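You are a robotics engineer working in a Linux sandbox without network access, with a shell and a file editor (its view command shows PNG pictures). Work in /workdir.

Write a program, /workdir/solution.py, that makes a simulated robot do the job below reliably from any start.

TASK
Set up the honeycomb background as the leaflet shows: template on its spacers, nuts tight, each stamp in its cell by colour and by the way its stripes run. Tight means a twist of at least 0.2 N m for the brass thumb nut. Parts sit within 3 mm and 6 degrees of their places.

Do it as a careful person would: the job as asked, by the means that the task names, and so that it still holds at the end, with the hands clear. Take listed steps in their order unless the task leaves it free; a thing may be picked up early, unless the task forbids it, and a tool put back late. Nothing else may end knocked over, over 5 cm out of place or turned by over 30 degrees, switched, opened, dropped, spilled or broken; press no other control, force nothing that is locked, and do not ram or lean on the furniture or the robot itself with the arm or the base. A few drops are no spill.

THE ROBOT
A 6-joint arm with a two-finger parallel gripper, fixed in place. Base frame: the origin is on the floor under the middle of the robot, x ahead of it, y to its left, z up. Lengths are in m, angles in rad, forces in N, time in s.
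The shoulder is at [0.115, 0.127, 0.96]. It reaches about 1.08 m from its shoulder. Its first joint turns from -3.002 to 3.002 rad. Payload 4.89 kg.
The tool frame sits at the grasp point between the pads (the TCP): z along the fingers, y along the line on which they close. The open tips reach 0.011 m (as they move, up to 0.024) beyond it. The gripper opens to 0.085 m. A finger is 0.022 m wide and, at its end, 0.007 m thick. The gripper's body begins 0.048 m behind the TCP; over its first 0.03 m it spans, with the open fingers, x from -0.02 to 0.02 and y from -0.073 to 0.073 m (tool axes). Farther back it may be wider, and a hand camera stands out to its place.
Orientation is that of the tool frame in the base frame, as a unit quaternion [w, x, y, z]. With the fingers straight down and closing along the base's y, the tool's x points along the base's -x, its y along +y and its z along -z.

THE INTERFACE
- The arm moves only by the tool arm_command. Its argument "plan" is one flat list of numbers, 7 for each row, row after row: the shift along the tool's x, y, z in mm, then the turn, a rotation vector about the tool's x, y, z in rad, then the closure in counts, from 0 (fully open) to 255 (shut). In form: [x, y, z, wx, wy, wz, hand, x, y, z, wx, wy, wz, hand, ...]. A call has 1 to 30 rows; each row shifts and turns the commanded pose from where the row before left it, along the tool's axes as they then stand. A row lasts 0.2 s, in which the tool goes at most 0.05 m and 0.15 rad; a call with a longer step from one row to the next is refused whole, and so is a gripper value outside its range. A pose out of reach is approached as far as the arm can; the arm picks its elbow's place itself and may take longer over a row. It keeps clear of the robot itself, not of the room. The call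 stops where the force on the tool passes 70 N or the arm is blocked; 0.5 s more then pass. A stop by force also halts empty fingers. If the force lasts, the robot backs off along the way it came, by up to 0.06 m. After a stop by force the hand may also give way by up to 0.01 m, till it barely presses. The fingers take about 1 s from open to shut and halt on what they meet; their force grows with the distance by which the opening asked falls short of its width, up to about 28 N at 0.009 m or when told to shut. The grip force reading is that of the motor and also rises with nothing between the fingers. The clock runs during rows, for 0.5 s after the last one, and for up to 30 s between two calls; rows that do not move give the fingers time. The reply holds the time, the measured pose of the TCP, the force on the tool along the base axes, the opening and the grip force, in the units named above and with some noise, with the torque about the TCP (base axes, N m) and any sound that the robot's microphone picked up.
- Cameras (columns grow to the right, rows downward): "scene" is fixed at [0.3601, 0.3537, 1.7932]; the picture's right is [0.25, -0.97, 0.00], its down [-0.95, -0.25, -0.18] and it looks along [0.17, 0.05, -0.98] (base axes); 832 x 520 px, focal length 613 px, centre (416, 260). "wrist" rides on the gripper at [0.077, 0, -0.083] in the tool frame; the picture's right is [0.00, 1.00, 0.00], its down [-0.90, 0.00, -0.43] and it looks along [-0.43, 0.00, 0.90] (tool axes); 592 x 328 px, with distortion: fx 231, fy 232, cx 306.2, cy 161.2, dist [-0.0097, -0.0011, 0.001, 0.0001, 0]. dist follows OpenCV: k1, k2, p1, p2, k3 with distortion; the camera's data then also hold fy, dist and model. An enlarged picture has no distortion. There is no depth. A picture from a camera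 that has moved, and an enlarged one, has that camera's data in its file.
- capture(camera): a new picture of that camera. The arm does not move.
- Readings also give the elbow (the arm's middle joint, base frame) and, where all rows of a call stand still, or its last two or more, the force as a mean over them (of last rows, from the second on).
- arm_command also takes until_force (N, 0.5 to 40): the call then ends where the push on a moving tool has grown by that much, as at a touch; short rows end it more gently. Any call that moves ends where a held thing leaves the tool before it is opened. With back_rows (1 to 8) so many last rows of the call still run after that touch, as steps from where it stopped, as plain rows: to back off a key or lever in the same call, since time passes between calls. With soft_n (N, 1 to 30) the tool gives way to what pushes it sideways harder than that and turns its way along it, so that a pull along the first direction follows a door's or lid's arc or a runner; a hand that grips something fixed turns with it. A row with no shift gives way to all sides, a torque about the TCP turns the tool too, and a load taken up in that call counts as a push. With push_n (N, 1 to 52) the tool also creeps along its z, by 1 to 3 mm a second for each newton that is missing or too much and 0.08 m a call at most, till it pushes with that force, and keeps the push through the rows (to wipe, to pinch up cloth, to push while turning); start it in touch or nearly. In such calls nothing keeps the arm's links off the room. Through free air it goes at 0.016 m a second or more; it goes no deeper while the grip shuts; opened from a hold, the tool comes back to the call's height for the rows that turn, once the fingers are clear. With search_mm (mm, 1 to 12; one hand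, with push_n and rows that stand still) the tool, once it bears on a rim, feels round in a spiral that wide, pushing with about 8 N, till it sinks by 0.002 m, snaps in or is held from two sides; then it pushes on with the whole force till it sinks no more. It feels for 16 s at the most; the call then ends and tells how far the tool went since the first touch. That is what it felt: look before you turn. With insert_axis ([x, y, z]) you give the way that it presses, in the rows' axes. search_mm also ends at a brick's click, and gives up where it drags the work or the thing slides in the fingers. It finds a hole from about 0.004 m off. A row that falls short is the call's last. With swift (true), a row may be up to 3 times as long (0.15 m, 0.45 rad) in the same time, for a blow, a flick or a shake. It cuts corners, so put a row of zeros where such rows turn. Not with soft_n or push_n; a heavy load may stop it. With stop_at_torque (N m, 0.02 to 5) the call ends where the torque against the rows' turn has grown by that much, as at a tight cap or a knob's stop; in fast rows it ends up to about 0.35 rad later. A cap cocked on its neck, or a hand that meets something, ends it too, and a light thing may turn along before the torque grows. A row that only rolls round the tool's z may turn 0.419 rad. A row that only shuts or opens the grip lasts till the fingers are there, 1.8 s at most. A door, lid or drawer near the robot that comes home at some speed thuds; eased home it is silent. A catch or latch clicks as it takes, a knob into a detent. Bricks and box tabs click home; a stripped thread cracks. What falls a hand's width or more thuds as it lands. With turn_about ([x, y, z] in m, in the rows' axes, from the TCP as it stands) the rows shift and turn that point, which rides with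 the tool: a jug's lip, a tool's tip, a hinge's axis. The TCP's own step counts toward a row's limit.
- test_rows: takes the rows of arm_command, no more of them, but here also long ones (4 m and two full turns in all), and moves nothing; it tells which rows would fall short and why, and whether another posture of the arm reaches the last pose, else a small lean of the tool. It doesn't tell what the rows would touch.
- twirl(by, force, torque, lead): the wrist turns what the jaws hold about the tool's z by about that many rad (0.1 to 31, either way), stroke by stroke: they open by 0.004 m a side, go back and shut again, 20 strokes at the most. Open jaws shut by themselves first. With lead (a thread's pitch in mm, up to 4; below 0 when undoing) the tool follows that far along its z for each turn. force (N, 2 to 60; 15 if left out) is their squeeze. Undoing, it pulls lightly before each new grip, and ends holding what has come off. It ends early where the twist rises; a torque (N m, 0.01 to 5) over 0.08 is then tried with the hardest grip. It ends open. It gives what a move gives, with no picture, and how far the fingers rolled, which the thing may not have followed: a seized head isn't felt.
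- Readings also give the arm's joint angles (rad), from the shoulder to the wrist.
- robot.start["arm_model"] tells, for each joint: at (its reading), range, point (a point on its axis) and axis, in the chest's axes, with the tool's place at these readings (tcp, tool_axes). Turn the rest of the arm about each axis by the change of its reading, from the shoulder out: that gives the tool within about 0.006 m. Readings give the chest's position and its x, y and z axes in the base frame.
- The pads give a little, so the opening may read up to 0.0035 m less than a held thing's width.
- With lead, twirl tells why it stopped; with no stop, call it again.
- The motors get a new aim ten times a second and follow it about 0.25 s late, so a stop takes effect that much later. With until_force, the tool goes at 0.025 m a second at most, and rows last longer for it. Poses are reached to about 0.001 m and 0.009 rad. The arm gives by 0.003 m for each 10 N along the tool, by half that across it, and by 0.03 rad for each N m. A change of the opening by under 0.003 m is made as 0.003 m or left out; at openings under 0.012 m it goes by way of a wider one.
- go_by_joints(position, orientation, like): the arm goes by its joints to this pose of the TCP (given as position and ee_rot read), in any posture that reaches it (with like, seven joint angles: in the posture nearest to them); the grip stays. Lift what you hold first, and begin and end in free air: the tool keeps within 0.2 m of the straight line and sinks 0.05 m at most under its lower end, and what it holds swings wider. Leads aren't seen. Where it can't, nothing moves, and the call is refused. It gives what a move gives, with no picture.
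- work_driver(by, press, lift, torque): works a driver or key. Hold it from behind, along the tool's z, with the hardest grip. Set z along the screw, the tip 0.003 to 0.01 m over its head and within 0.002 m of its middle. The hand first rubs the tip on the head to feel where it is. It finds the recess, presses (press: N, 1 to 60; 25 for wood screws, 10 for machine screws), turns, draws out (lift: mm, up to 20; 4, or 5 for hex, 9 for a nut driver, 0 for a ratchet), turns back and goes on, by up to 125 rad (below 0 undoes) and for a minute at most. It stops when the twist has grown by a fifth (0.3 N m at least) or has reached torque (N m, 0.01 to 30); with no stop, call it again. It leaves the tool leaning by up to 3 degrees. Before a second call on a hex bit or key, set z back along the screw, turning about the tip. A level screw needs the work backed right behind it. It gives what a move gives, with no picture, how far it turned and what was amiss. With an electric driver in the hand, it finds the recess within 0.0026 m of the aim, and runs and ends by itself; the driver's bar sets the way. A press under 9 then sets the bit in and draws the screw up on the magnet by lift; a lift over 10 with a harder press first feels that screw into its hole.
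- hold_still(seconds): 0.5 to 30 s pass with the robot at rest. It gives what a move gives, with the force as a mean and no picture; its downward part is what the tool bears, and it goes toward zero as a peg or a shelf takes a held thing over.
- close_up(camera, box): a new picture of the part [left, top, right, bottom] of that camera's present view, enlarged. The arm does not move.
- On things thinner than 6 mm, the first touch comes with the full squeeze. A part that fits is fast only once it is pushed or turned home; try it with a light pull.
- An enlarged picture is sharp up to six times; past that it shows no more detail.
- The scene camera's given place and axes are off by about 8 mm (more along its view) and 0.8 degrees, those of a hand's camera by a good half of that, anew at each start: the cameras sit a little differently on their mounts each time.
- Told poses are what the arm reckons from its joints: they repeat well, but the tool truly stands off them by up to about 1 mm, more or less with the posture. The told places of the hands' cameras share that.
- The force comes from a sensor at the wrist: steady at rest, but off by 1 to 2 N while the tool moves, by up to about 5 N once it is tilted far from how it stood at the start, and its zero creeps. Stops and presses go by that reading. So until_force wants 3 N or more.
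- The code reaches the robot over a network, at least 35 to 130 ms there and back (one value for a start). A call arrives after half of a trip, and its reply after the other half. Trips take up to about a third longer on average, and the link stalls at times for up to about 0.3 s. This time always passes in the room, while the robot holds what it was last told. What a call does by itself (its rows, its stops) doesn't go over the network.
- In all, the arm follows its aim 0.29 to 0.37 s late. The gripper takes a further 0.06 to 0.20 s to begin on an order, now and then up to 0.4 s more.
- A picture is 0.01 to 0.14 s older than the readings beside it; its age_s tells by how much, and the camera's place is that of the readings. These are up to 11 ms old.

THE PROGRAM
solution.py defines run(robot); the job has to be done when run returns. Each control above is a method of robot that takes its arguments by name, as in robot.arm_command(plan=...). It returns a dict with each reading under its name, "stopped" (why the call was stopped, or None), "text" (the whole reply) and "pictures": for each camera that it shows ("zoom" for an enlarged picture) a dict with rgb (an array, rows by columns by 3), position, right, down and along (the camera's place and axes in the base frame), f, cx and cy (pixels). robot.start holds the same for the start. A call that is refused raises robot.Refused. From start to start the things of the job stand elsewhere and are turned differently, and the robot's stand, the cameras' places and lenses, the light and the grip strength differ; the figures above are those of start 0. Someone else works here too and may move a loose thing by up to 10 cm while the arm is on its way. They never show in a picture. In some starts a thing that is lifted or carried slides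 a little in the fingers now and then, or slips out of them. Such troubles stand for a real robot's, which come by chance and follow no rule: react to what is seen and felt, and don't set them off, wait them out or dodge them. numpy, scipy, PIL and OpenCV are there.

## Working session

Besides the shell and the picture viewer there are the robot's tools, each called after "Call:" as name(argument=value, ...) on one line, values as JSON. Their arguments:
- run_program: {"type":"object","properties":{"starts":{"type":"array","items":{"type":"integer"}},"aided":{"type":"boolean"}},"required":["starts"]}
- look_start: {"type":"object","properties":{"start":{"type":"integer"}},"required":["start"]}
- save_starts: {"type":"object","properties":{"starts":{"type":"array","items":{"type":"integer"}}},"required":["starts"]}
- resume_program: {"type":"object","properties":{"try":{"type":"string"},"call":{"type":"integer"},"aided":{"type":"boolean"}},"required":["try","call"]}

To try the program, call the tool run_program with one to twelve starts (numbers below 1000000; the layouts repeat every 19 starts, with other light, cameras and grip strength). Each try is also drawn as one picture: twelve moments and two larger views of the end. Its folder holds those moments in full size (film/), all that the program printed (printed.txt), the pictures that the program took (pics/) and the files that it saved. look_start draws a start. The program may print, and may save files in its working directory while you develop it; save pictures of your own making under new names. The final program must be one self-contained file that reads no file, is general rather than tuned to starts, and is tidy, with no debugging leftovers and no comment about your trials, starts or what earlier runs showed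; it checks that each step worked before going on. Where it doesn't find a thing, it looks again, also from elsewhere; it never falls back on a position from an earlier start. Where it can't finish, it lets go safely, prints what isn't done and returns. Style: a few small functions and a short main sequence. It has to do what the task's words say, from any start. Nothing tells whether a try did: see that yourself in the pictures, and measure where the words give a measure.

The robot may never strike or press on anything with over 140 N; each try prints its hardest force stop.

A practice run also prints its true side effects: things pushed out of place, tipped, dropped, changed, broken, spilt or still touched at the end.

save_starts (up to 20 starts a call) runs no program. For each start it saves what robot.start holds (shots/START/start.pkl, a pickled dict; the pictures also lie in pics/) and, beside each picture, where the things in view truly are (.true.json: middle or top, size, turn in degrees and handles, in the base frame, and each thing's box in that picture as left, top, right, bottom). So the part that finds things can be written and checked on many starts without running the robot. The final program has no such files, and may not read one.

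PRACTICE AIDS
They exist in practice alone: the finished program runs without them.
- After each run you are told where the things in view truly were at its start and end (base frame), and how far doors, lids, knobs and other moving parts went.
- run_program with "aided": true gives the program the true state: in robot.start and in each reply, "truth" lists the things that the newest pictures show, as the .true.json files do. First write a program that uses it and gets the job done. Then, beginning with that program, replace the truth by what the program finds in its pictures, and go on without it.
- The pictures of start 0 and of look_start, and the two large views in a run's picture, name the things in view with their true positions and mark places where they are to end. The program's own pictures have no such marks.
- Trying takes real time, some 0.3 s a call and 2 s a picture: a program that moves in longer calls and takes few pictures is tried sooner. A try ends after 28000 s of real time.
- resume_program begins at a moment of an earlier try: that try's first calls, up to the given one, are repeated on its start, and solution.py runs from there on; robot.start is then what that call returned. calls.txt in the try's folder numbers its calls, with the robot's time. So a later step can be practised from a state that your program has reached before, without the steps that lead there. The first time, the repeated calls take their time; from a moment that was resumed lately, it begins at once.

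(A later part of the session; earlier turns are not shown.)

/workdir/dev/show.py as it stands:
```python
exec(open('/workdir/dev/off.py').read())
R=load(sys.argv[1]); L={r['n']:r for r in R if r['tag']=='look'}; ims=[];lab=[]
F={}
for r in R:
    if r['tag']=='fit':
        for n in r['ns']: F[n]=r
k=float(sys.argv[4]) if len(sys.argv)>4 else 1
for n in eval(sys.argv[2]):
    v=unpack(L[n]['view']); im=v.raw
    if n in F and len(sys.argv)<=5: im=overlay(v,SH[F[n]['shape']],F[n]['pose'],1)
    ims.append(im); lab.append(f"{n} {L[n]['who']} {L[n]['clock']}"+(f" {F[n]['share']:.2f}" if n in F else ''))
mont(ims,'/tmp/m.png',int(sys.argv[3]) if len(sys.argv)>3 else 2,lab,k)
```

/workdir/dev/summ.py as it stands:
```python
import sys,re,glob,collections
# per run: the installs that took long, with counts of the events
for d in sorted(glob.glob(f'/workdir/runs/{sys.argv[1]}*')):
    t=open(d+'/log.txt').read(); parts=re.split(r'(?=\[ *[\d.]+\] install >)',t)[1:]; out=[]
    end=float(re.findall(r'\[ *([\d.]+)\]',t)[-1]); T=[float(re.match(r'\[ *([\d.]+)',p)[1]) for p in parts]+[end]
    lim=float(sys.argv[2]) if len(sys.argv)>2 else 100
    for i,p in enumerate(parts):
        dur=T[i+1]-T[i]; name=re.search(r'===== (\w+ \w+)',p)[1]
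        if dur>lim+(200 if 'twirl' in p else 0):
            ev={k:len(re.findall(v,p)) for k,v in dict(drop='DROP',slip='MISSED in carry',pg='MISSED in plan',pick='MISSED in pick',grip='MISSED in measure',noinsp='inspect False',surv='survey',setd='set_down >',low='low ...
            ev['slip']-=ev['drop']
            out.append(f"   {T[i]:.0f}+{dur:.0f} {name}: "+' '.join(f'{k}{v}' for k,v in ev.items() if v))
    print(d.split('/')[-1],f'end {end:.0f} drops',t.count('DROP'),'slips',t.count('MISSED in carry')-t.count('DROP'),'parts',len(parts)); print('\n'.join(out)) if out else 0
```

Call:
run_program(starts=[266,267,268,269,271,273,276,279,280,281,282,284], aided=true)

```text
start 266: the program ran to its end; ended at 77 s after 56 calls; force stops 0; side effects: none; picture: runs/029_start266/film.png
truly, at the start (base frame, m): honeycomb template middle [0.382, 0.686, 0.761], turned -45.0 degrees; white spacer middle [0.223, 0.612, 0.754], turned 73.0 degrees; white spacer middle [0.233, 0.545, 0.754], turned 137.0 degrees; gold hexagon stamp middle [0.696, 0.357, 0.774], turned -40.0 degrees; copper hexagon stamp middle [0.746, 0.407, 0.774], turned -54.0 degrees; striped hexagon stamp middle [0.7, 0.255, 0.774], turned -45.0 degrees; copper hexagon stamp middle [0.75, 0.304, 0.774], turned -33.0 degrees; gold hexagon stamp middle [0.799, 0.354, 0.774], turned -49.0 degrees; gold hexagon stamp middle [0.753, 0.202, 0.774], turned -40.0 degrees; copper hexagon stamp middle [0.814, 0.233, 0.774], turned -39.0 degrees; striped hexagon stamp middle [0.852, 0.301, 0.774], turned -45.0 degrees; copper hexagon stamp middle [0.606, 0.204, 0.774], turned 53.0 degrees; gold hexagon stamp middle [0.647, 0.308, 0.774], turned -49.0 degrees; brass thumb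 nut middle [0.355, 0.571, 0.757], turned 96.0 degrees; brass thumb nut middle [0.355, 0.393, 0.753], turned 126.0 degrees; green project board middle [0.537, 0.467, 0.748], turned -45.0 degrees
truly, at the end (base frame, m): honeycomb template middle [0.382, 0.686, 0.761], turned -45.0 degrees; white spacer middle [0.223, 0.612, 0.754], turned 73.0 degrees; white spacer middle [0.233, 0.545, 0.754], turned 137.0 degrees; gold hexagon stamp middle [0.696, 0.357, 0.774], turned -40.0 degrees; copper hexagon stamp middle [0.746, 0.407, 0.774], turned -54.0 degrees; striped hexagon stamp middle [0.7, 0.255, 0.774], turned -45.0 degrees; copper hexagon stamp middle [0.75, 0.304, 0.774], turned -33.0 degrees; gold hexagon stamp middle [0.799, 0.354, 0.774], turned -49.0 degrees; gold hexagon stamp middle [0.753, 0.202, 0.774], turned -40.0 degrees; copper hexagon stamp middle [0.814, 0.233, 0.774], turned -39.0 degrees; striped hexagon stamp middle [0.852, 0.301, 0.774], turned -45.0 degrees; copper hexagon stamp middle [0.606, 0.204, 0.774], turned 53.0 degrees; gold hexagon stamp middle [0.647, 0.308, 0.774], turned -49.0 degrees; brass thumb nut middle [0.355, 0.571, 0.757], turned 96.0 degrees; brass thumb nut middle [0.355, 0.393, 0.753], turned 126.0 degrees; stamp platform middle [0.569, 0.499, 0.77], turned -45.0 degrees
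Not done: spacers, template, nuts, stamps (the paper on the platform is not to be made out).

start 267: the program ran to its end; ended at 1073 s after 453 calls; force stops 0; side effects: none; picture: runs/029_start267/film.png
truly, at the start (base frame, m): honeycomb template middle [0.346, 0.792, 0.761], turned -45.0 degrees; white spacer middle [0.13, 0.714, 0.754], turned -99.0 degrees; white spacer middle [0.198, 0.646, 0.754], turned 71.0 degrees; gold hexagon stamp middle [0.661, 0.463, 0.774], turned -40.0 degrees; copper hexagon stamp middle [0.711, 0.513, 0.774], turned -54.0 degrees; striped hexagon stamp middle [0.631, 0.337, 0.774], turned -150.0 degrees; copper hexagon stamp middle [0.73, 0.411, 0.774], turned 122.0 degrees; gold hexagon stamp middle [0.764, 0.46, 0.774], turned -49.0 degrees; gold hexagon stamp middle [0.762, 0.213, 0.765], turned 91.0 degrees; copper hexagon stamp middle [0.767, 0.357, 0.774], turned -54.0 degrees; striped hexagon stamp middle [0.83, 0.39, 0.774], turned -66.0 degrees; copper hexagon stamp middle [0.545, 0.381, 0.774], turned -54.0 degrees; gold hexagon stamp middle [0.612, 0.414, 0.774], turned -49.0 degrees; brass thumb nut middle [0.274, 0.612, 0.757], turned 165.0 degrees; brass thumb nut middle [0.363, 0.513, 0.757], turned -162.0 degrees
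truly, at the end (base frame, m): honeycomb template middle [0.534, 0.605, 0.774], turned -45.0 degrees; white spacer middle [0.604, 0.534, 0.765], turned -88.0 degrees; gold hexagon stamp middle [0.52, 0.619, 0.785], turned -45.0 degrees; copper hexagon stamp middle [0.559, 0.63, 0.785], turned -44.0 degrees; striped hexagon stamp middle [0.586, 0.601, 0.785], turned -165.0 degrees; copper hexagon stamp middle [0.577, 0.563, 0.785], turned 135.0 degrees; gold hexagon stamp middle [0.548, 0.591, 0.785], turned -45.0 degrees; gold hexagon stamp middle [0.538, 0.552, 0.785], turned 76.0 degrees; copper hexagon stamp middle [0.51, 0.58, 0.785], turned -45.0 degrees; striped hexagon stamp middle [0.481, 0.609, 0.785], turned -45.0 degrees; copper hexagon stamp middle [0.492, 0.647, 0.785], turned -44.0 degrees; gold hexagon stamp middle [0.53, 0.658, 0.785], turned -46.0 degrees; brass thumb nut middle [0.463, 0.675, 0.786], turned 143.0 degrees; brass thumb nut middle [0.605, 0.534, 0.786], turned 167.0 degrees; stamp platform middle [0.534, 0.605, 0.77], turned -45.0 degrees; green project board middle [0.502, 0.573, 0.748], turned -45.0 degrees

start 268: the program ran to its end; ended at 1072 s after 430 calls; force stops 0; side effects: none; picture: runs/029_start268/film.png
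truly, at the start (base frame, m): honeycomb template middle [0.346, 0.651, 0.761], turned -45.0 degrees; white spacer middle [0.177, 0.566, 0.754], turned -175.0 degrees; white spacer middle [0.232, 0.525, 0.754], turned 138.0 degrees; gold hexagon stamp middle [0.661, 0.322, 0.774], turned -40.0 degrees; copper hexagon stamp middle [0.711, 0.371, 0.774], turned -54.0 degrees; striped hexagon stamp middle [0.633, 0.202, 0.774], turned 78.0 degrees; copper hexagon stamp middle [0.714, 0.269, 0.774], turned -33.0 degrees; gold hexagon stamp middle [0.764, 0.318, 0.774], turned -49.0 degrees; gold hexagon stamp middle [0.735, 0.115, 0.774], turned 88.0 degrees; copper hexagon stamp middle [0.749, 0.213, 0.774], turned 6.0 degrees; striped hexagon stamp middle [0.817, 0.265, 0.774], turned -45.0 degrees; copper hexagon stamp middle [0.532, 0.239, 0.774], turned 3.0 degrees; gold hexagon stamp middle [0.612, 0.272, 0.774], turned -49.0 degrees; brass thumb nut middle [0.281, 0.452, 0.757], turned 104.0 degrees; brass thumb nut middle [0.35, 0.431, 0.757], turned 132.0 degrees
truly, at the end (base frame, m): honeycomb template middle [0.534, 0.463, 0.774], turned -45.0 degrees; gold hexagon stamp middle [0.519, 0.478, 0.785], turned -45.0 degrees; copper hexagon stamp middle [0.576, 0.421, 0.785], turned -44.0 degrees; striped hexagon stamp middle [0.481, 0.468, 0.785], turned 135.0 degrees; copper hexagon stamp middle [0.491, 0.506, 0.785], turned -45.0 degrees; gold hexagon stamp middle [0.547, 0.449, 0.785], turned -45.0 degrees; gold hexagon stamp middle [0.538, 0.411, 0.785], turned 76.0 degrees; copper hexagon stamp middle [0.558, 0.488, 0.785], turned 15.0 degrees; striped hexagon stamp middle [0.586, 0.459, 0.785], turned 16.0 degrees; copper hexagon stamp middle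 [0.509, 0.439, 0.785], turned 15.0 degrees; gold hexagon stamp middle [0.53, 0.516, 0.785], turned -45.0 degrees; brass thumb nut middle [0.463, 0.534, 0.786], turned 83.0 degrees; brass thumb nut middle [0.605, 0.392, 0.786], turned 103.0 degrees; stamp platform middle [0.534, 0.463, 0.77], turned -45.0 degrees; green project board middle [0.502, 0.431, 0.748], turned -45.0 degrees; honeycomb leaflet middle [0.718, 0.659, 0.873], turned -51.0 degrees

start 269: the program ran to its end; ended at 1272 s after 522 calls; force stops 0; side effects: none; picture: runs/029_start269/film.png
truly, at the start (base frame, m): honeycomb template middle [0.346, 0.863, 0.761], turned -45.0 degrees; white spacer middle [0.142, 0.75, 0.749], turned 142.0 degrees; white spacer middle [0.231, 0.776, 0.754], turned 70.0 degrees; gold hexagon stamp middle [0.661, 0.534, 0.774], turned -40.0 degrees; copper hexagon stamp middle [0.694, 0.605, 0.774], turned 20.0 degrees; striped hexagon stamp middle [0.665, 0.431, 0.774], turned -45.0 degrees; copper hexagon stamp middle [0.714, 0.481, 0.774], turned -33.0 degrees; gold hexagon stamp middle [0.764, 0.53, 0.774], turned -49.0 degrees; gold hexagon stamp middle [0.852, 0.354, 0.765], turned -104.0 degrees; copper hexagon stamp middle [0.776, 0.405, 0.774], turned 62.0 degrees; striped hexagon stamp middle [0.817, 0.477, 0.774], turned -45.0 degrees; copper hexagon stamp middle [0.561, 0.402, 0.774], turned -136.0 degrees; gold hexagon stamp middle [0.63, 0.484, 0.774], turned 130.0 degrees; brass thumb nut middle [0.231, 0.661, 0.753], turned -40.0 degrees; brass thumb nut middle [0.366, 0.616, 0.757], turned 123.0 degrees; green project board middle [0.502, 0.643, 0.748], turned -45.0 degrees
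truly, at the end (base frame, m): honeycomb template middle [0.535, 0.675, 0.774], turned -45.0 degrees; white spacer middle [0.604, 0.604, 0.765], turned 58.0 degrees; gold hexagon stamp middle [0.52, 0.69, 0.785], turned -45.0 degrees; copper hexagon stamp middle [0.559, 0.7, 0.785], turned 15.0 degrees; striped hexagon stamp middle [0.587, 0.671, 0.785], turned 16.0 degrees; copper hexagon stamp middle [0.492, 0.718, 0.785], turned -44.0 degrees; gold hexagon stamp middle [0.549, 0.661, 0.785], turned -45.0 degrees; gold hexagon stamp middle [0.538, 0.623, 0.785], turned -105.0 degrees; copper hexagon stamp middle [0.577, 0.633, 0.785], turned 75.0 degrees; striped hexagon stamp middle [0.482, 0.679, 0.785], turned -45.0 degrees; copper hexagon stamp middle [0.51, 0.651, 0.785], turned -104.0 degrees; gold hexagon stamp middle [0.531, 0.727, 0.785], turned 135.0 degrees; brass thumb nut middle [0.463, 0.746, 0.786], turned -99.0 degrees; brass thumb nut middle [0.605, 0.605, 0.786], turned 105.0 degrees; stamp platform middle [0.534, 0.675, 0.77], turned -45.0 degrees; green project board middle [0.502, 0.643, 0.748], turned -45.0 degrees

start 271: the program ran to its end; ended at 1094 s after 432 calls; force stops 0; side effects: none; picture: runs/029_start271/film.png
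truly, at the start (base frame, m): honeycomb template middle [0.382, 0.827, 0.761], turned -45.0 degrees; white spacer middle [0.196, 0.781, 0.754], turned 121.0 degrees; white spacer middle [0.291, 0.666, 0.754], turned 33.0 degrees; gold hexagon stamp middle [0.697, 0.499, 0.774], turned -40.0 degrees; copper hexagon stamp middle [0.733, 0.557, 0.774], turned 170.0 degrees; striped hexagon stamp middle [0.69, 0.387, 0.774], turned -123.0 degrees; copper hexagon stamp middle [0.773, 0.443, 0.774], turned -138.0 degrees; gold hexagon stamp middle [0.799, 0.509, 0.774], turned 0.0 degrees; gold hexagon stamp middle [0.788, 0.322, 0.774], turned -5.0 degrees; copper hexagon stamp middle [0.803, 0.392, 0.774], turned -54.0 degrees; striped hexagon stamp middle [0.852, 0.442, 0.774], turned -45.0 degrees; copper hexagon stamp middle [0.571, 0.358, 0.774], turned 103.0 degrees; gold hexagon stamp middle [0.647, 0.449, 0.774], turned -49.0 degrees; brass thumb nut middle [0.336, 0.675, 0.757], turned -45.0 degrees; brass thumb nut middle [0.325, 0.61, 0.757], turned 41.0 degrees
truly, at the end (base frame, m): honeycomb template middle [0.569, 0.64, 0.774], turned -45.0 degrees; gold hexagon stamp middle [0.555, 0.655, 0.785], turned -44.0 degrees; copper hexagon stamp middle [0.593, 0.665, 0.785], turned -165.0 degrees; striped hexagon stamp middle [0.621, 0.637, 0.785], turned -165.0 degrees; copper hexagon stamp middle [0.526, 0.683, 0.785], turned -45.0 degrees; gold hexagon stamp middle [0.584, 0.627, 0.785], turned 16.0 degrees; gold hexagon stamp middle [0.573, 0.587, 0.785], turned 15.0 degrees; copper hexagon stamp middle [0.611, 0.598, 0.785], turned -45.0 degrees; striped hexagon stamp middle [0.516, 0.644, 0.785], turned -44.0 degrees; copper hexagon stamp middle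 [0.545, 0.616, 0.785], turned 76.0 degrees; gold hexagon stamp middle [0.565, 0.693, 0.785], turned -45.0 degrees; brass thumb nut middle [0.498, 0.711, 0.786], turned -79.0 degrees; brass thumb nut middle [0.64, 0.569, 0.786], turned 34.0 degrees; stamp platform middle [0.569, 0.64, 0.77], turned -45.0 degrees; green project board middle [0.537, 0.608, 0.748], turned -45.0 degrees; honeycomb leaflet middle [0.787, 0.799, 0.873], turned -38.0 degrees

start 273: the program ran to its end; ended at 1288 s after 560 calls; force stops 0; side effects: none; picture: runs/029_start273/film.png
truly, at the start (base frame, m): honeycomb template middle [0.488, 0.721, 0.761], turned -45.0 degrees; white spacer middle [0.334, 0.601, 0.754], turned -38.0 degrees; white spacer middle [0.412, 0.596, 0.754], turned -7.0 degrees; gold hexagon stamp middle [0.783, 0.411, 0.774], turned 38.0 degrees; copper hexagon stamp middle [0.852, 0.442, 0.774], turned -54.0 degrees; striped hexagon stamp middle [0.806, 0.29, 0.774], turned -45.0 degrees; copper hexagon stamp middle [0.873, 0.327, 0.774], turned 124.0 degrees; gold hexagon stamp middle [0.905, 0.389, 0.774], turned -49.0 degrees; gold hexagon stamp middle [0.945, 0.196, 0.765], turned 125.0 degrees; copper hexagon stamp middle [0.909, 0.286, 0.774], turned -54.0 degrees; striped hexagon stamp middle [0.958, 0.336, 0.774], turned -45.0 degrees; copper hexagon stamp middle [0.739, 0.268, 0.774], turned -170.0 degrees; gold hexagon stamp middle [0.759, 0.331, 0.774], turned -46.0 degrees; brass thumb nut middle [0.428, 0.532, 0.757], turned -104.0 degrees; brass thumb nut middle [0.456, 0.462, 0.757], turned 142.0 degrees
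truly, at the end (base frame, m): honeycomb template middle [0.675, 0.534, 0.774], turned -45.0 degrees; gold hexagon stamp middle [0.671, 0.588, 0.785], turned 15.0 degrees; copper hexagon stamp middle [0.7, 0.559, 0.785], turned -46.0 degrees; striped hexagon stamp middle [0.728, 0.531, 0.785], turned 15.0 degrees; copper hexagon stamp middle [0.633, 0.577, 0.785], turned 135.0 degrees; gold hexagon stamp middle [0.689, 0.521, 0.785], turned -45.0 degrees; gold hexagon stamp middle [0.679, 0.482, 0.785], turned 136.0 degrees; copper hexagon stamp middle [0.718, 0.492, 0.785], turned -45.0 degrees; striped hexagon stamp middle [0.623, 0.539, 0.785], turned -45.0 degrees; copper hexagon stamp middle [0.65, 0.51, 0.785], turned -106.0 degrees; gold hexagon stamp middle [0.661, 0.549, 0.785], turned -46.0 degrees; brass thumb nut middle [0.605, 0.605, 0.786], turned -116.0 degrees; brass thumb nut middle [0.746, 0.463, 0.786], turned 128.0 degrees; stamp platform middle [0.675, 0.534, 0.77], turned -45.0 degrees; green project board middle [0.643, 0.502, 0.748], turned -45.0 degrees; honeycomb leaflet middle [0.917, 0.677, 0.873], turned -41.0 degrees

start 276: the program ran to its end; ended at 1128 s after 445 calls; force stops 0; side effects: none; picture: runs/029_start276/film.png
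truly, at the start (base frame, m): honeycomb template middle [0.346, 0.721, 0.761], turned -45.0 degrees; white spacer middle [0.167, 0.584, 0.749], turned -32.0 degrees; white spacer middle [0.26, 0.571, 0.754], turned 9.0 degrees; gold hexagon stamp middle [0.661, 0.392, 0.774], turned -40.0 degrees; copper hexagon stamp middle [0.717, 0.468, 0.774], turned -19.0 degrees; striped hexagon stamp middle [0.623, 0.268, 0.774], turned 44.0 degrees; copper hexagon stamp middle [0.715, 0.327, 0.774], turned 58.0 degrees; gold hexagon stamp middle [0.764, 0.366, 0.774], turned -161.0 degrees; gold hexagon stamp middle [0.857, 0.216, 0.765], turned 48.0 degrees; copper hexagon stamp middle [0.767, 0.286, 0.774], turned -54.0 degrees; striped hexagon stamp middle [0.817, 0.336, 0.774], turned -45.0 degrees; copper hexagon stamp middle [0.529, 0.218, 0.769], turned -10.0 degrees; gold hexagon stamp middle [0.612, 0.343, 0.774], turned -49.0 degrees; brass thumb nut middle [0.24, 0.517, 0.75], turned 111.0 degrees; brass thumb nut middle [0.32, 0.452, 0.757], turned 60.0 degrees; green project board middle [0.502, 0.502, 0.748], turned -45.0 degrees
truly, at the end (base frame, m): honeycomb template middle [0.534, 0.534, 0.774], turned -45.0 degrees; gold hexagon stamp middle [0.538, 0.481, 0.785], turned -45.0 degrees; copper hexagon stamp middle [0.576, 0.492, 0.785], turned -45.0 degrees; striped hexagon stamp middle [0.481, 0.538, 0.785], turned -45.0 degrees; copper hexagon stamp middle [0.558, 0.559, 0.785], turned 74.0 degrees; gold hexagon stamp middle [0.547, 0.52, 0.785], turned -165.0 degrees; gold hexagon stamp middle [0.52, 0.549, 0.785], turned 15.0 degrees; copper hexagon stamp middle [0.491, 0.576, 0.785], turned -45.0 degrees; striped hexagon stamp middle [0.586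, 0.53, 0.785], turned 15.0 degrees; copper hexagon stamp middle [0.509, 0.51, 0.785], turned -46.0 degrees; gold hexagon stamp middle [0.53, 0.587, 0.785], turned -46.0 degrees; brass thumb nut middle [0.463, 0.605, 0.786], turned 104.0 degrees; brass thumb nut middle [0.605, 0.463, 0.786], turned 46.0 degrees; stamp platform middle [0.534, 0.534, 0.77], turned -45.0 degrees; green project board middle [0.502, 0.502, 0.748], turned -45.0 degrees; honeycomb leaflet middle [0.733, 0.744, 0.873], turned -55.0 degrees

start 279: the program ran to its end; ended at 1743 s after 546 calls; force stops 0; side effects: none; picture: runs/029_start279/film.png
truly, at the start (base frame, m): honeycomb template middle [0.382, 0.827, 0.761], turned -45.0 degrees; white spacer middle [0.175, 0.72, 0.749], turned -44.0 degrees; white spacer middle [0.233, 0.664, 0.745], turned 101.0 degrees; gold hexagon stamp middle [0.679, 0.513, 0.774], turned 177.0 degrees; copper hexagon stamp middle [0.735, 0.578, 0.774], turned -174.0 degrees; striped hexagon stamp middle [0.7, 0.396, 0.774], turned -45.0 degrees; copper hexagon stamp middle [0.75, 0.445, 0.774], turned -33.0 degrees; gold hexagon stamp middle [0.799, 0.495, 0.774], turned -49.0 degrees; gold hexagon stamp middle [0.733, 0.304, 0.774], turned 172.0 degrees; copper hexagon stamp middle [0.803, 0.392, 0.774], turned -54.0 degrees; striped hexagon stamp middle [0.852, 0.442, 0.774], turned -45.0 degrees; copper hexagon stamp middle [0.547, 0.371, 0.774], turned 55.0 degrees; gold hexagon stamp middle [0.651, 0.436, 0.774], turned 131.0 degrees; brass thumb nut middle [0.31, 0.694, 0.757], turned 85.0 degrees; brass thumb nut middle [0.29, 0.601, 0.753], turned -41.0 degrees
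truly, at the end (base frame, m): honeycomb template middle [0.569, 0.64, 0.774], turned -45.0 degrees; gold hexagon stamp middle [0.554, 0.654, 0.785], turned -166.0 degrees; copper hexagon stamp middle [0.544, 0.615, 0.785], turned -165.0 degrees; striped hexagon stamp middle [0.516, 0.643, 0.785], turned -46.0 degrees; copper hexagon stamp middle [0.527, 0.682, 0.785], turned -44.0 degrees; gold hexagon stamp middle [0.573, 0.586, 0.785], turned -46.0 degrees; gold hexagon stamp middle [0.583, 0.625, 0.785], turned -166.0 degrees; copper hexagon stamp middle [0.593, 0.664, 0.785], turned -45.0 degrees; striped hexagon stamp middle [0.621, 0.636, 0.785], turned 15.0 degrees; copper hexagon stamp middle [0.612, 0.597, 0.785], turned 75.0 degrees; gold hexagon stamp middle [0.565, 0.692, 0.785], turned 135.0 degrees; brass thumb nut middle [0.498, 0.71, 0.786], turned 53.0 degrees; brass thumb nut middle [0.64, 0.569, 0.786], turned -137.0 degrees; stamp platform middle [0.569, 0.64, 0.77], turned -45.0 degrees; green project board middle [0.537, 0.608, 0.748], turned -45.0 degrees; honeycomb leaflet middle [0.695, 0.923, 0.873], turned -30.0 degrees

start 280: the program ran to its end; ended at 1173 s after 440 calls; force stops 0; side effects: none; picture: runs/029_start280/film.png
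truly, at the start (base frame, m): honeycomb template middle [0.382, 0.827, 0.761], turned -45.0 degrees; white spacer middle [0.212, 0.783, 0.754], turned 82.0 degrees; white spacer middle [0.215, 0.704, 0.754], turned -119.0 degrees; gold hexagon stamp middle [0.697, 0.499, 0.774], turned -40.0 degrees; copper hexagon stamp middle [0.731, 0.581, 0.774], turned -59.0 degrees; striped hexagon stamp middle [0.663, 0.394, 0.774], turned -38.0 degrees; copper hexagon stamp middle [0.75, 0.445, 0.774], turned -33.0 degrees; gold hexagon stamp middle [0.799, 0.495, 0.774], turned -49.0 degrees; gold hexagon stamp middle [0.767, 0.29, 0.774], turned -37.0 degrees; copper hexagon stamp middle [0.804, 0.405, 0.774], turned 152.0 degrees; striped hexagon stamp middle [0.852, 0.442, 0.774], turned -45.0 degrees; copper hexagon stamp middle [0.565, 0.325, 0.77], turned 72.0 degrees; gold hexagon stamp middle [0.647, 0.449, 0.774], turned -49.0 degrees; brass thumb nut middle [0.302, 0.63, 0.757], turned -105.0 degrees; brass thumb nut middle [0.419, 0.553, 0.757], turned -143.0 degrees
truly, at the end (base frame, m): honeycomb template middle [0.569, 0.64, 0.774], turned -45.0 degrees; gold hexagon stamp middle [0.573, 0.587, 0.785], turned -47.0 degrees; copper hexagon stamp middle [0.594, 0.665, 0.785], turned -44.0 degrees; striped hexagon stamp middle [0.621, 0.636, 0.785], turned 15.0 degrees; copper hexagon stamp middle [0.527, 0.683, 0.785], turned -45.0 degrees; gold hexagon stamp middle [0.583, 0.626, 0.785], turned -46.0 degrees; gold hexagon stamp middle [0.555, 0.654, 0.785], turned -45.0 degrees; copper hexagon stamp middle [0.612, 0.597, 0.785], turned 135.0 degrees; striped hexagon stamp middle [0.516, 0.644, 0.785], turned -45.0 degrees; copper hexagon stamp middle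 [0.544, 0.616, 0.785], turned 75.0 degrees; gold hexagon stamp middle [0.565, 0.693, 0.785], turned -45.0 degrees; brass thumb nut middle [0.499, 0.711, 0.786], turned -127.0 degrees; brass thumb nut middle [0.64, 0.569, 0.786], turned -150.0 degrees; stamp platform middle [0.569, 0.64, 0.77], turned -45.0 degrees; green project board middle [0.537, 0.608, 0.748], turned -45.0 degrees; honeycomb leaflet middle [0.761, 0.848, 0.873], turned -51.0 degrees

start 281: the program ran to its end; ended at 1369 s after 440 calls; force stops 0; side effects: none; picture: runs/029_start281/film.png
truly, at the start (base frame, m): honeycomb template middle [0.382, 0.827, 0.761], turned -45.0 degrees; white spacer middle [0.213, 0.705, 0.754], turned -72.0 degrees; white spacer middle [0.286, 0.725, 0.754], turned -45.0 degrees; gold hexagon stamp middle [0.697, 0.499, 0.774], turned -40.0 degrees; copper hexagon stamp middle [0.746, 0.548, 0.774], turned -54.0 degrees; striped hexagon stamp middle [0.7, 0.396, 0.774], turned -45.0 degrees; copper hexagon stamp middle [0.75, 0.445, 0.774], turned -33.0 degrees; gold hexagon stamp middle [0.799, 0.495, 0.774], turned -49.0 degrees; gold hexagon stamp middle [0.721, 0.342, 0.774], turned -48.0 degrees; copper hexagon stamp middle [0.803, 0.392, 0.774], turned -54.0 degrees; striped hexagon stamp middle [0.852, 0.442, 0.774], turned -45.0 degrees; copper hexagon stamp middle [0.54, 0.391, 0.774], turned -99.0 degrees; gold hexagon stamp middle [0.626, 0.467, 0.774], turned 73.0 degrees; brass thumb nut middle [0.269, 0.66, 0.757], turned -93.0 degrees; brass thumb nut middle [0.337, 0.687, 0.757], turned 91.0 degrees; green project board middle [0.537, 0.608, 0.748], turned -45.0 degrees
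truly, at the end (base frame, m): honeycomb template middle [0.57, 0.64, 0.774], turned -45.0 degrees; gold hexagon stamp middle [0.556, 0.654, 0.785], turned -45.0 degrees; copper hexagon stamp middle [0.595, 0.664, 0.785], turned -45.0 degrees; striped hexagon stamp middle [0.622, 0.636, 0.785], turned 14.0 degrees; copper hexagon stamp middle [0.528, 0.682, 0.785], turned -46.0 degrees; gold hexagon stamp middle [0.574, 0.587, 0.785], turned -45.0 degrees; gold hexagon stamp middle [0.584, 0.626, 0.785], turned -45.0 degrees; copper hexagon stamp middle [0.612, 0.597, 0.785], turned -45.0 degrees; striped hexagon stamp middle [0.517, 0.644, 0.785], turned -46.0 degrees; copper hexagon stamp middle [0.546, 0.616, 0.785], turned -105.0 degrees; gold hexagon stamp middle [0.566, 0.692, 0.785], turned 74.0 degrees; brass thumb nut middle [0.64, 0.569, 0.786], turned -115.0 degrees; brass thumb nut middle [0.499, 0.711, 0.786], turned 75.0 degrees; stamp platform middle [0.569, 0.64, 0.77], turned -45.0 degrees; green project board middle [0.537, 0.608, 0.748], turned -45.0 degrees; honeycomb leaflet middle [0.817, 0.803, 0.873], turned -52.0 degrees

start 282: the program ran to its end; ended at 1160 s after 441 calls; force stops 0; side effects: none; picture: runs/029_start282/film.png
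truly, at the start (base frame, m): honeycomb template middle [0.311, 0.757, 0.761], turned -45.0 degrees; white spacer middle [0.126, 0.741, 0.754], turned -128.0 degrees; white spacer middle [0.165, 0.7, 0.754], turned 26.0 degrees; gold hexagon stamp middle [0.614, 0.44, 0.774], turned 157.0 degrees; copper hexagon stamp middle [0.675, 0.477, 0.774], turned -54.0 degrees; striped hexagon stamp middle [0.616, 0.322, 0.774], turned 65.0 degrees; copper hexagon stamp middle [0.679, 0.375, 0.774], turned -33.0 degrees; gold hexagon stamp middle [0.728, 0.424, 0.774], turned -49.0 degrees; gold hexagon stamp middle [0.829, 0.26, 0.765], turned 4.0 degrees; copper hexagon stamp middle [0.732, 0.322, 0.774], turned -54.0 degrees; striped hexagon stamp middle [0.781, 0.384, 0.774], turned 176.0 degrees; copper hexagon stamp middle [0.525, 0.257, 0.774], turned -122.0 degrees; gold hexagon stamp middle [0.576, 0.378, 0.774], turned -49.0 degrees; brass thumb nut middle [0.269, 0.583, 0.757], turned 177.0 degrees; brass thumb nut middle [0.311, 0.559, 0.757], turned -45.0 degrees; green project board middle [0.467, 0.537, 0.748], turned -45.0 degrees
truly, at the end (base frame, m): honeycomb template middle [0.499, 0.57, 0.774], turned -45.0 degrees; gold hexagon stamp middle [0.494, 0.622, 0.785], turned 135.0 degrees; copper hexagon stamp middle [0.523, 0.594, 0.785], turned -45.0 degrees; striped hexagon stamp middle [0.552, 0.566, 0.785], turned 15.0 degrees; copper hexagon stamp middle [0.456, 0.612, 0.785], turned -46.0 degrees; gold hexagon stamp middle [0.513, 0.555, 0.785], turned -45.0 degrees; gold hexagon stamp middle [0.502, 0.517, 0.785], turned 13.0 degrees; copper hexagon stamp middle [0.542, 0.527, 0.785], turned -45.0 degrees; striped hexagon stamp middle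 [0.445, 0.573, 0.785], turned 135.0 degrees; copper hexagon stamp middle [0.474, 0.546, 0.785], turned -106.0 degrees; gold hexagon stamp middle [0.484, 0.584, 0.785], turned -46.0 degrees; brass thumb nut middle [0.569, 0.499, 0.786], turned 141.0 degrees; brass thumb nut middle [0.428, 0.64, 0.786], turned -37.0 degrees; stamp platform middle [0.499, 0.569, 0.77], turned -45.0 degrees; green project board middle [0.467, 0.537, 0.748], turned -45.0 degrees; honeycomb leaflet middle [0.667, 0.825, 0.873], turned -43.0 degrees

start 284: the program ran to its end; ended at 1214 s after 548 calls; force stops 0; side effects: none; picture: runs/029_start284/film.png
truly, at the start (base frame, m): honeycomb template middle [0.346, 0.792, 0.761], turned -45.0 degrees; white spacer middle [0.172, 0.75, 0.754], turned 170.0 degrees; white spacer middle [0.194, 0.67, 0.754], turned -100.0 degrees; gold hexagon stamp middle [0.631, 0.47, 0.774], turned 73.0 degrees; copper hexagon stamp middle [0.711, 0.513, 0.774], turned -54.0 degrees; striped hexagon stamp middle [0.665, 0.361, 0.774], turned -45.0 degrees; copper hexagon stamp middle [0.712, 0.421, 0.774], turned -1.0 degrees; gold hexagon stamp middle [0.764, 0.46, 0.774], turned -49.0 degrees; gold hexagon stamp middle [0.706, 0.269, 0.774], turned -154.0 degrees; copper hexagon stamp middle [0.767, 0.357, 0.774], turned -54.0 degrees; striped hexagon stamp middle [0.817, 0.407, 0.774], turned -45.0 degrees; copper hexagon stamp middle [0.581, 0.332, 0.774], turned -150.0 degrees; gold hexagon stamp middle [0.554, 0.409, 0.774], turned 138.0 degrees; brass thumb nut middle [0.26, 0.603, 0.757], turned -129.0 degrees; brass thumb nut middle [0.313, 0.556, 0.757], turned 178.0 degrees; green project board middle [0.502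, 0.573, 0.748], turned -45.0 degrees
truly, at the end (base frame, m): honeycomb template middle [0.534, 0.605, 0.774], turned -45.0 degrees; white spacer middle [0.605, 0.533, 0.765], turned 167.0 degrees; gold hexagon stamp middle [0.519, 0.619, 0.785], turned 75.0 degrees; copper hexagon stamp middle [0.577, 0.563, 0.785], turned -45.0 degrees; striped hexagon stamp middle [0.586, 0.601, 0.785], turned 15.0 degrees; copper hexagon stamp middle [0.492, 0.647, 0.785], turned 15.0 degrees; gold hexagon stamp middle [0.548, 0.59, 0.785], turned -46.0 degrees; gold hexagon stamp middle [0.537, 0.552, 0.785], turned -45.0 degrees; copper hexagon stamp middle [0.509, 0.58, 0.785], turned -45.0 degrees; striped hexagon stamp middle [0.481, 0.609, 0.785], turned -44.0 degrees; copper hexagon stamp middle [0.559, 0.629, 0.785], turned -165.0 degrees; gold hexagon stamp middle [0.53, 0.657, 0.785], turned 135.0 degrees; brass thumb nut middle [0.463, 0.675, 0.786], turned -138.0 degrees; brass thumb nut middle [0.605, 0.534, 0.786], turned -177.0 degrees; stamp platform middle [0.534, 0.605, 0.77], turned -45.0 degrees; green project board middle [0.502, 0.573, 0.748], turned -45.0 degrees
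```

```bash
cd /workdir; export OMP_NUM_THREADS=1; cat runs/029_start266/log.txt | cut -c1-160; python dev/summ.py 029 100; python dev/show.py runs/029_start266 "[0,1,2,9]" 2 1 raw; python - <<'E'
import cv2,numpy as np,glob
a=cv2.imread('/tmp/m.png'); f=sorted(glob.glob('/workdir/runs/029_start266/pics/*scene.png')); print(f)
b=cv2.imread(f[0]); b=np.pad(b,((0,0),(0,a.shape[1]-b.shape[1]),(0,0))); cv2.imwrite('/tmp/m.png',np.vstack([a,b]))
E
```

```text
[  24.4]   calibrate [ 8.6  2.2  3.  -1.6  2.  -6.6] [-7.3 -4.8 19.9  0.   0.   1.4] 0.52
[  49.1]   calibrate [-2.8 -5.2  0.9  1.5  2.7 -5.5] [  3.8 -12.8  18.1   0.    0.    0.2] 0.69
[  73.3]   calibrate [-2.8 -5.7  1.2  0.8  3.  -4.8] [  3.9 -13.   17.6   0.    0.   -0.3] 0.69
[  76.7] end
029_start266 end 77 drops 0 slips 0 parts 0
029_start267 end 1073 drops 0 slips 1 parts 15
029_start268 end 1072 drops 0 slips 0 parts 15
029_start269 end 1272 drops 0 slips 3 parts 15
   70+104 white spacer: noinsp1 surv2 setd1
029_start271 end 1094 drops 0 slips 0 parts 15
029_start273 end 1288 drops 0 slips 4 parts 15
   969+243 copper stamp: slip3 surv14 setd3
029_start276 end 1128 drops 0 slips 0 parts 15
029_start279 end 1743 drops 0 slips 0 parts 15
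   73+118 white spacer: surv3 setd1 unseat1
   250+558 gold thumb: surv1
   808+511 gold thumb: pick1 surv3 setd1
029_start280 end 1173 drops 0 slips 0 parts 15
   161+317 gold thumb: surv1
029_start281 end 1369 drops 0 slips 0 parts 15
   444+520 gold thumb: surv1
029_start282 end 1160 drops 0 slips 0 parts 15
   406+312 gold thumb: surv1
029_start284 end 1214 drops 0 slips 3 parts 15
   1098+117 gold stamp: slip1 surv6 setd1
['/workdir/runs/029_start266/pics/000_scene.png']
```

View /tmp/m.png

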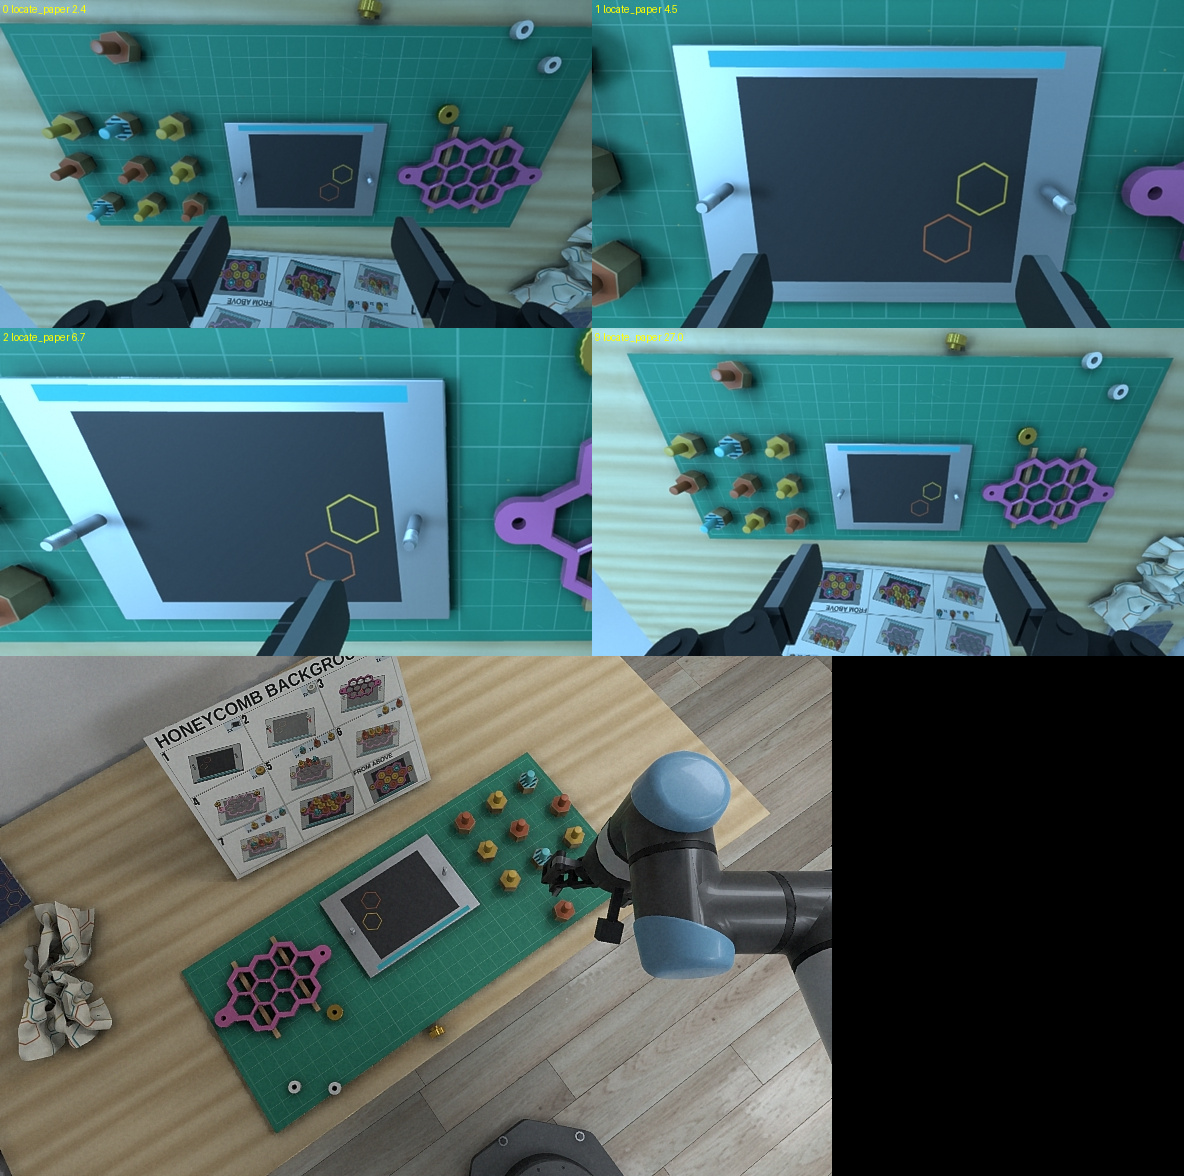

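```bash
cd /workdir
cat runs/029_start266/pics/000_wrist.json | head -c 700; ls shots/0 shots/0/pics; du -sh shots runs
```

```text
{"position": [0.4746, 0.2239, 1.0989], "right": [0.0034, 1.0, -0.0021], "down": [0.9039, -0.0022, 0.4278], "along": [0.4278, -0.0034, -0.9039], "f": 231.0, "cx": 306.2, "cy": 161.2, "fy": 232.0, "dist": [-0.0097, -0.0011, 0.001, 0.0001, 0], "model": "radial", "age_s": 0.031}shots/0:
pics
start.pkl

shots/0/pics:
000_scene.json
000_scene.png
000_scene.true.json
000_wrist.json
000_wrist.png
000_wrist.true.json
118M	shots
6.5G	runs
```

Call:
save_starts(starts=[266,300,301,302,303,304,305,306,307,308,309,310,311,312,313,314,315,316,317,318])

```text
shots/266: start.pkl, pics/000_scene.true.json, pics/000_wrist.true.json
shots/300: start.pkl, pics/000_scene.true.json, pics/000_wrist.true.json
shots/301: start.pkl, pics/000_scene.true.json, pics/000_wrist.true.json
shots/302: start.pkl, pics/000_scene.true.json, pics/000_wrist.true.json
shots/303: start.pkl, pics/000_scene.true.json, pics/000_wrist.true.json
shots/304: start.pkl, pics/000_scene.true.json, pics/000_wrist.true.json
shots/305: start.pkl, pics/000_scene.true.json, pics/000_wrist.true.json
shots/306: start.pkl, pics/000_scene.true.json, pics/000_wrist.true.json
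shots/307: start.pkl, pics/000_scene.true.json, pics/000_wrist.true.json
shots/308: start.pkl, pics/000_scene.true.json, pics/000_wrist.true.json
shots/309: start.pkl, pics/000_scene.true.json, pics/000_wrist.true.json
shots/310: start.pkl, pics/000_scene.true.json, pics/000_wrist.true.json
shots/311: start.pkl, pics/000_scene.true.json, pics/000_wrist.true.json
shots/312: start.pkl, pics/000_scene.true.json, pics/000_wrist.true.json
shots/313: start.pkl, pics/000_scene.true.json, pics/000_wrist.true.json
shots/314: start.pkl, pics/000_scene.true.json, pics/000_wrist.true.json
shots/315: start.pkl, pics/000_scene.true.json, pics/000_wrist.true.json
shots/316: start.pkl, pics/000_scene.true.json, pics/000_wrist.true.json
shots/317: start.pkl, pics/000_scene.true.json, pics/000_wrist.true.json
shots/318: start.pkl, pics/000_scene.true.json, pics/000_wrist.true.json
```

Call:
save_starts(starts=[320,321,322,323,324,325,326,327,328,329,330,331,332,333,334,335,336,337,338,339])

```text
shots/320: start.pkl, pics/000_scene.true.json, pics/000_wrist.true.json
shots/321: start.pkl, pics/000_scene.true.json, pics/000_wrist.true.json
shots/322: start.pkl, pics/000_scene.true.json, pics/000_wrist.true.json
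shots/323: start.pkl, pics/000_scene.true.json, pics/000_wrist.true.json
shots/324: start.pkl, pics/000_scene.true.json, pics/000_wrist.true.json
shots/325: start.pkl, pics/000_scene.true.json, pics/000_wrist.true.json
shots/326: start.pkl, pics/000_scene.true.json, pics/000_wrist.true.json
shots/327: start.pkl, pics/000_scene.true.json, pics/000_wrist.true.json
shots/328: start.pkl, pics/000_scene.true.json, pics/000_wrist.true.json
shots/329: start.pkl, pics/000_scene.true.json, pics/000_wrist.true.json
shots/330: start.pkl, pics/000_scene.true.json, pics/000_wrist.true.json
shots/331: start.pkl, pics/000_scene.true.json, pics/000_wrist.true.json
shots/332: start.pkl, pics/000_scene.true.json, pics/000_wrist.true.json
shots/333: start.pkl, pics/000_scene.true.json, pics/000_wrist.true.json
shots/334: start.pkl, pics/000_scene.true.json, pics/000_wrist.true.json
shots/335: start.pkl, pics/000_scene.true.json, pics/000_wrist.true.json
shots/336: start.pkl, pics/000_scene.true.json, pics/000_wrist.true.json
shots/337: start.pkl, pics/000_scene.true.json, pics/000_wrist.true.json
shots/338: start.pkl, pics/000_scene.true.json, pics/000_wrist.true.json
shots/339: start.pkl, pics/000_scene.true.json, pics/000_wrist.true.json
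```

Call:
save_starts(starts=[340,341,342,343,344,345,346,347,348,349,350,351,352,353,354,355,356,357,358,359])

```text
shots/340: start.pkl, pics/000_scene.true.json, pics/000_wrist.true.json
shots/341: start.pkl, pics/000_scene.true.json, pics/000_wrist.true.json
shots/342: start.pkl, pics/000_scene.true.json, pics/000_wrist.true.json
shots/343: start.pkl, pics/000_scene.true.json, pics/000_wrist.true.json
shots/344: start.pkl, pics/000_scene.true.json, pics/000_wrist.true.json
shots/345: start.pkl, pics/000_scene.true.json, pics/000_wrist.true.json
shots/346: start.pkl, pics/000_scene.true.json, pics/000_wrist.true.json
shots/347: start.pkl, pics/000_scene.true.json, pics/000_wrist.true.json
shots/348: start.pkl, pics/000_scene.true.json, pics/000_wrist.true.json
shots/349: start.pkl, pics/000_scene.true.json, pics/000_wrist.true.json
shots/350: start.pkl, pics/000_scene.true.json, pics/000_wrist.true.json
shots/351: start.pkl, pics/000_scene.true.json, pics/000_wrist.true.json
shots/352: start.pkl, pics/000_scene.true.json, pics/000_wrist.true.json
shots/353: start.pkl, pics/000_scene.true.json, pics/000_wrist.true.json
shots/354: start.pkl, pics/000_scene.true.json, pics/000_wrist.true.json
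shots/355: start.pkl, pics/000_scene.true.json, pics/000_wrist.true.json
shots/356: start.pkl, pics/000_scene.true.json, pics/000_wrist.true.json
shots/357: start.pkl, pics/000_scene.true.json, pics/000_wrist.true.json
shots/358: start.pkl, pics/000_scene.true.json, pics/000_wrist.true.json
shots/359: start.pkl, pics/000_scene.true.json, pics/000_wrist.true.json
```

```bash
cd /workdir; df -h . | tail -1; cat > dev/t_cast.py <<'E'
import cv2,numpy as np,glob,re
files={}
for f in glob.glob('/workdir/shots/*/pics/000_wrist.png')+glob.glob('/workdir/runs/*/pics/000_wrist.png'):
    files[int(re.search(r'(?:shots/|start)(\d+)',f)[1])]=f
def thumbs(cam,size):
    ims=[]
    for s in sorted(files):
        im=cv2.imread(files[s].replace('wrist',cam))
        if im is None: continue
        im=cv2.resize(im,size,interpolation=cv2.INTER_AREA); cv2.putText(im,str(s),(1,9),0,.33,(0,255,255),1); ims.append(im)
    while len(ims)%16: ims.append(ims[0]*0)
    return np.vstack([np.hstack(ims[i:i+16]) for i in range(0,len(ims),16)])
print(len(files)); cv2.imwrite('/tmp/m.png',np.vstack([thumbs('wrist',(80,44)),thumbs('scene',(80,50))]))
E
python dev/t_cast.py
```

```text
/dev/vda        252G  8.3G   73G  11% /
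176
```

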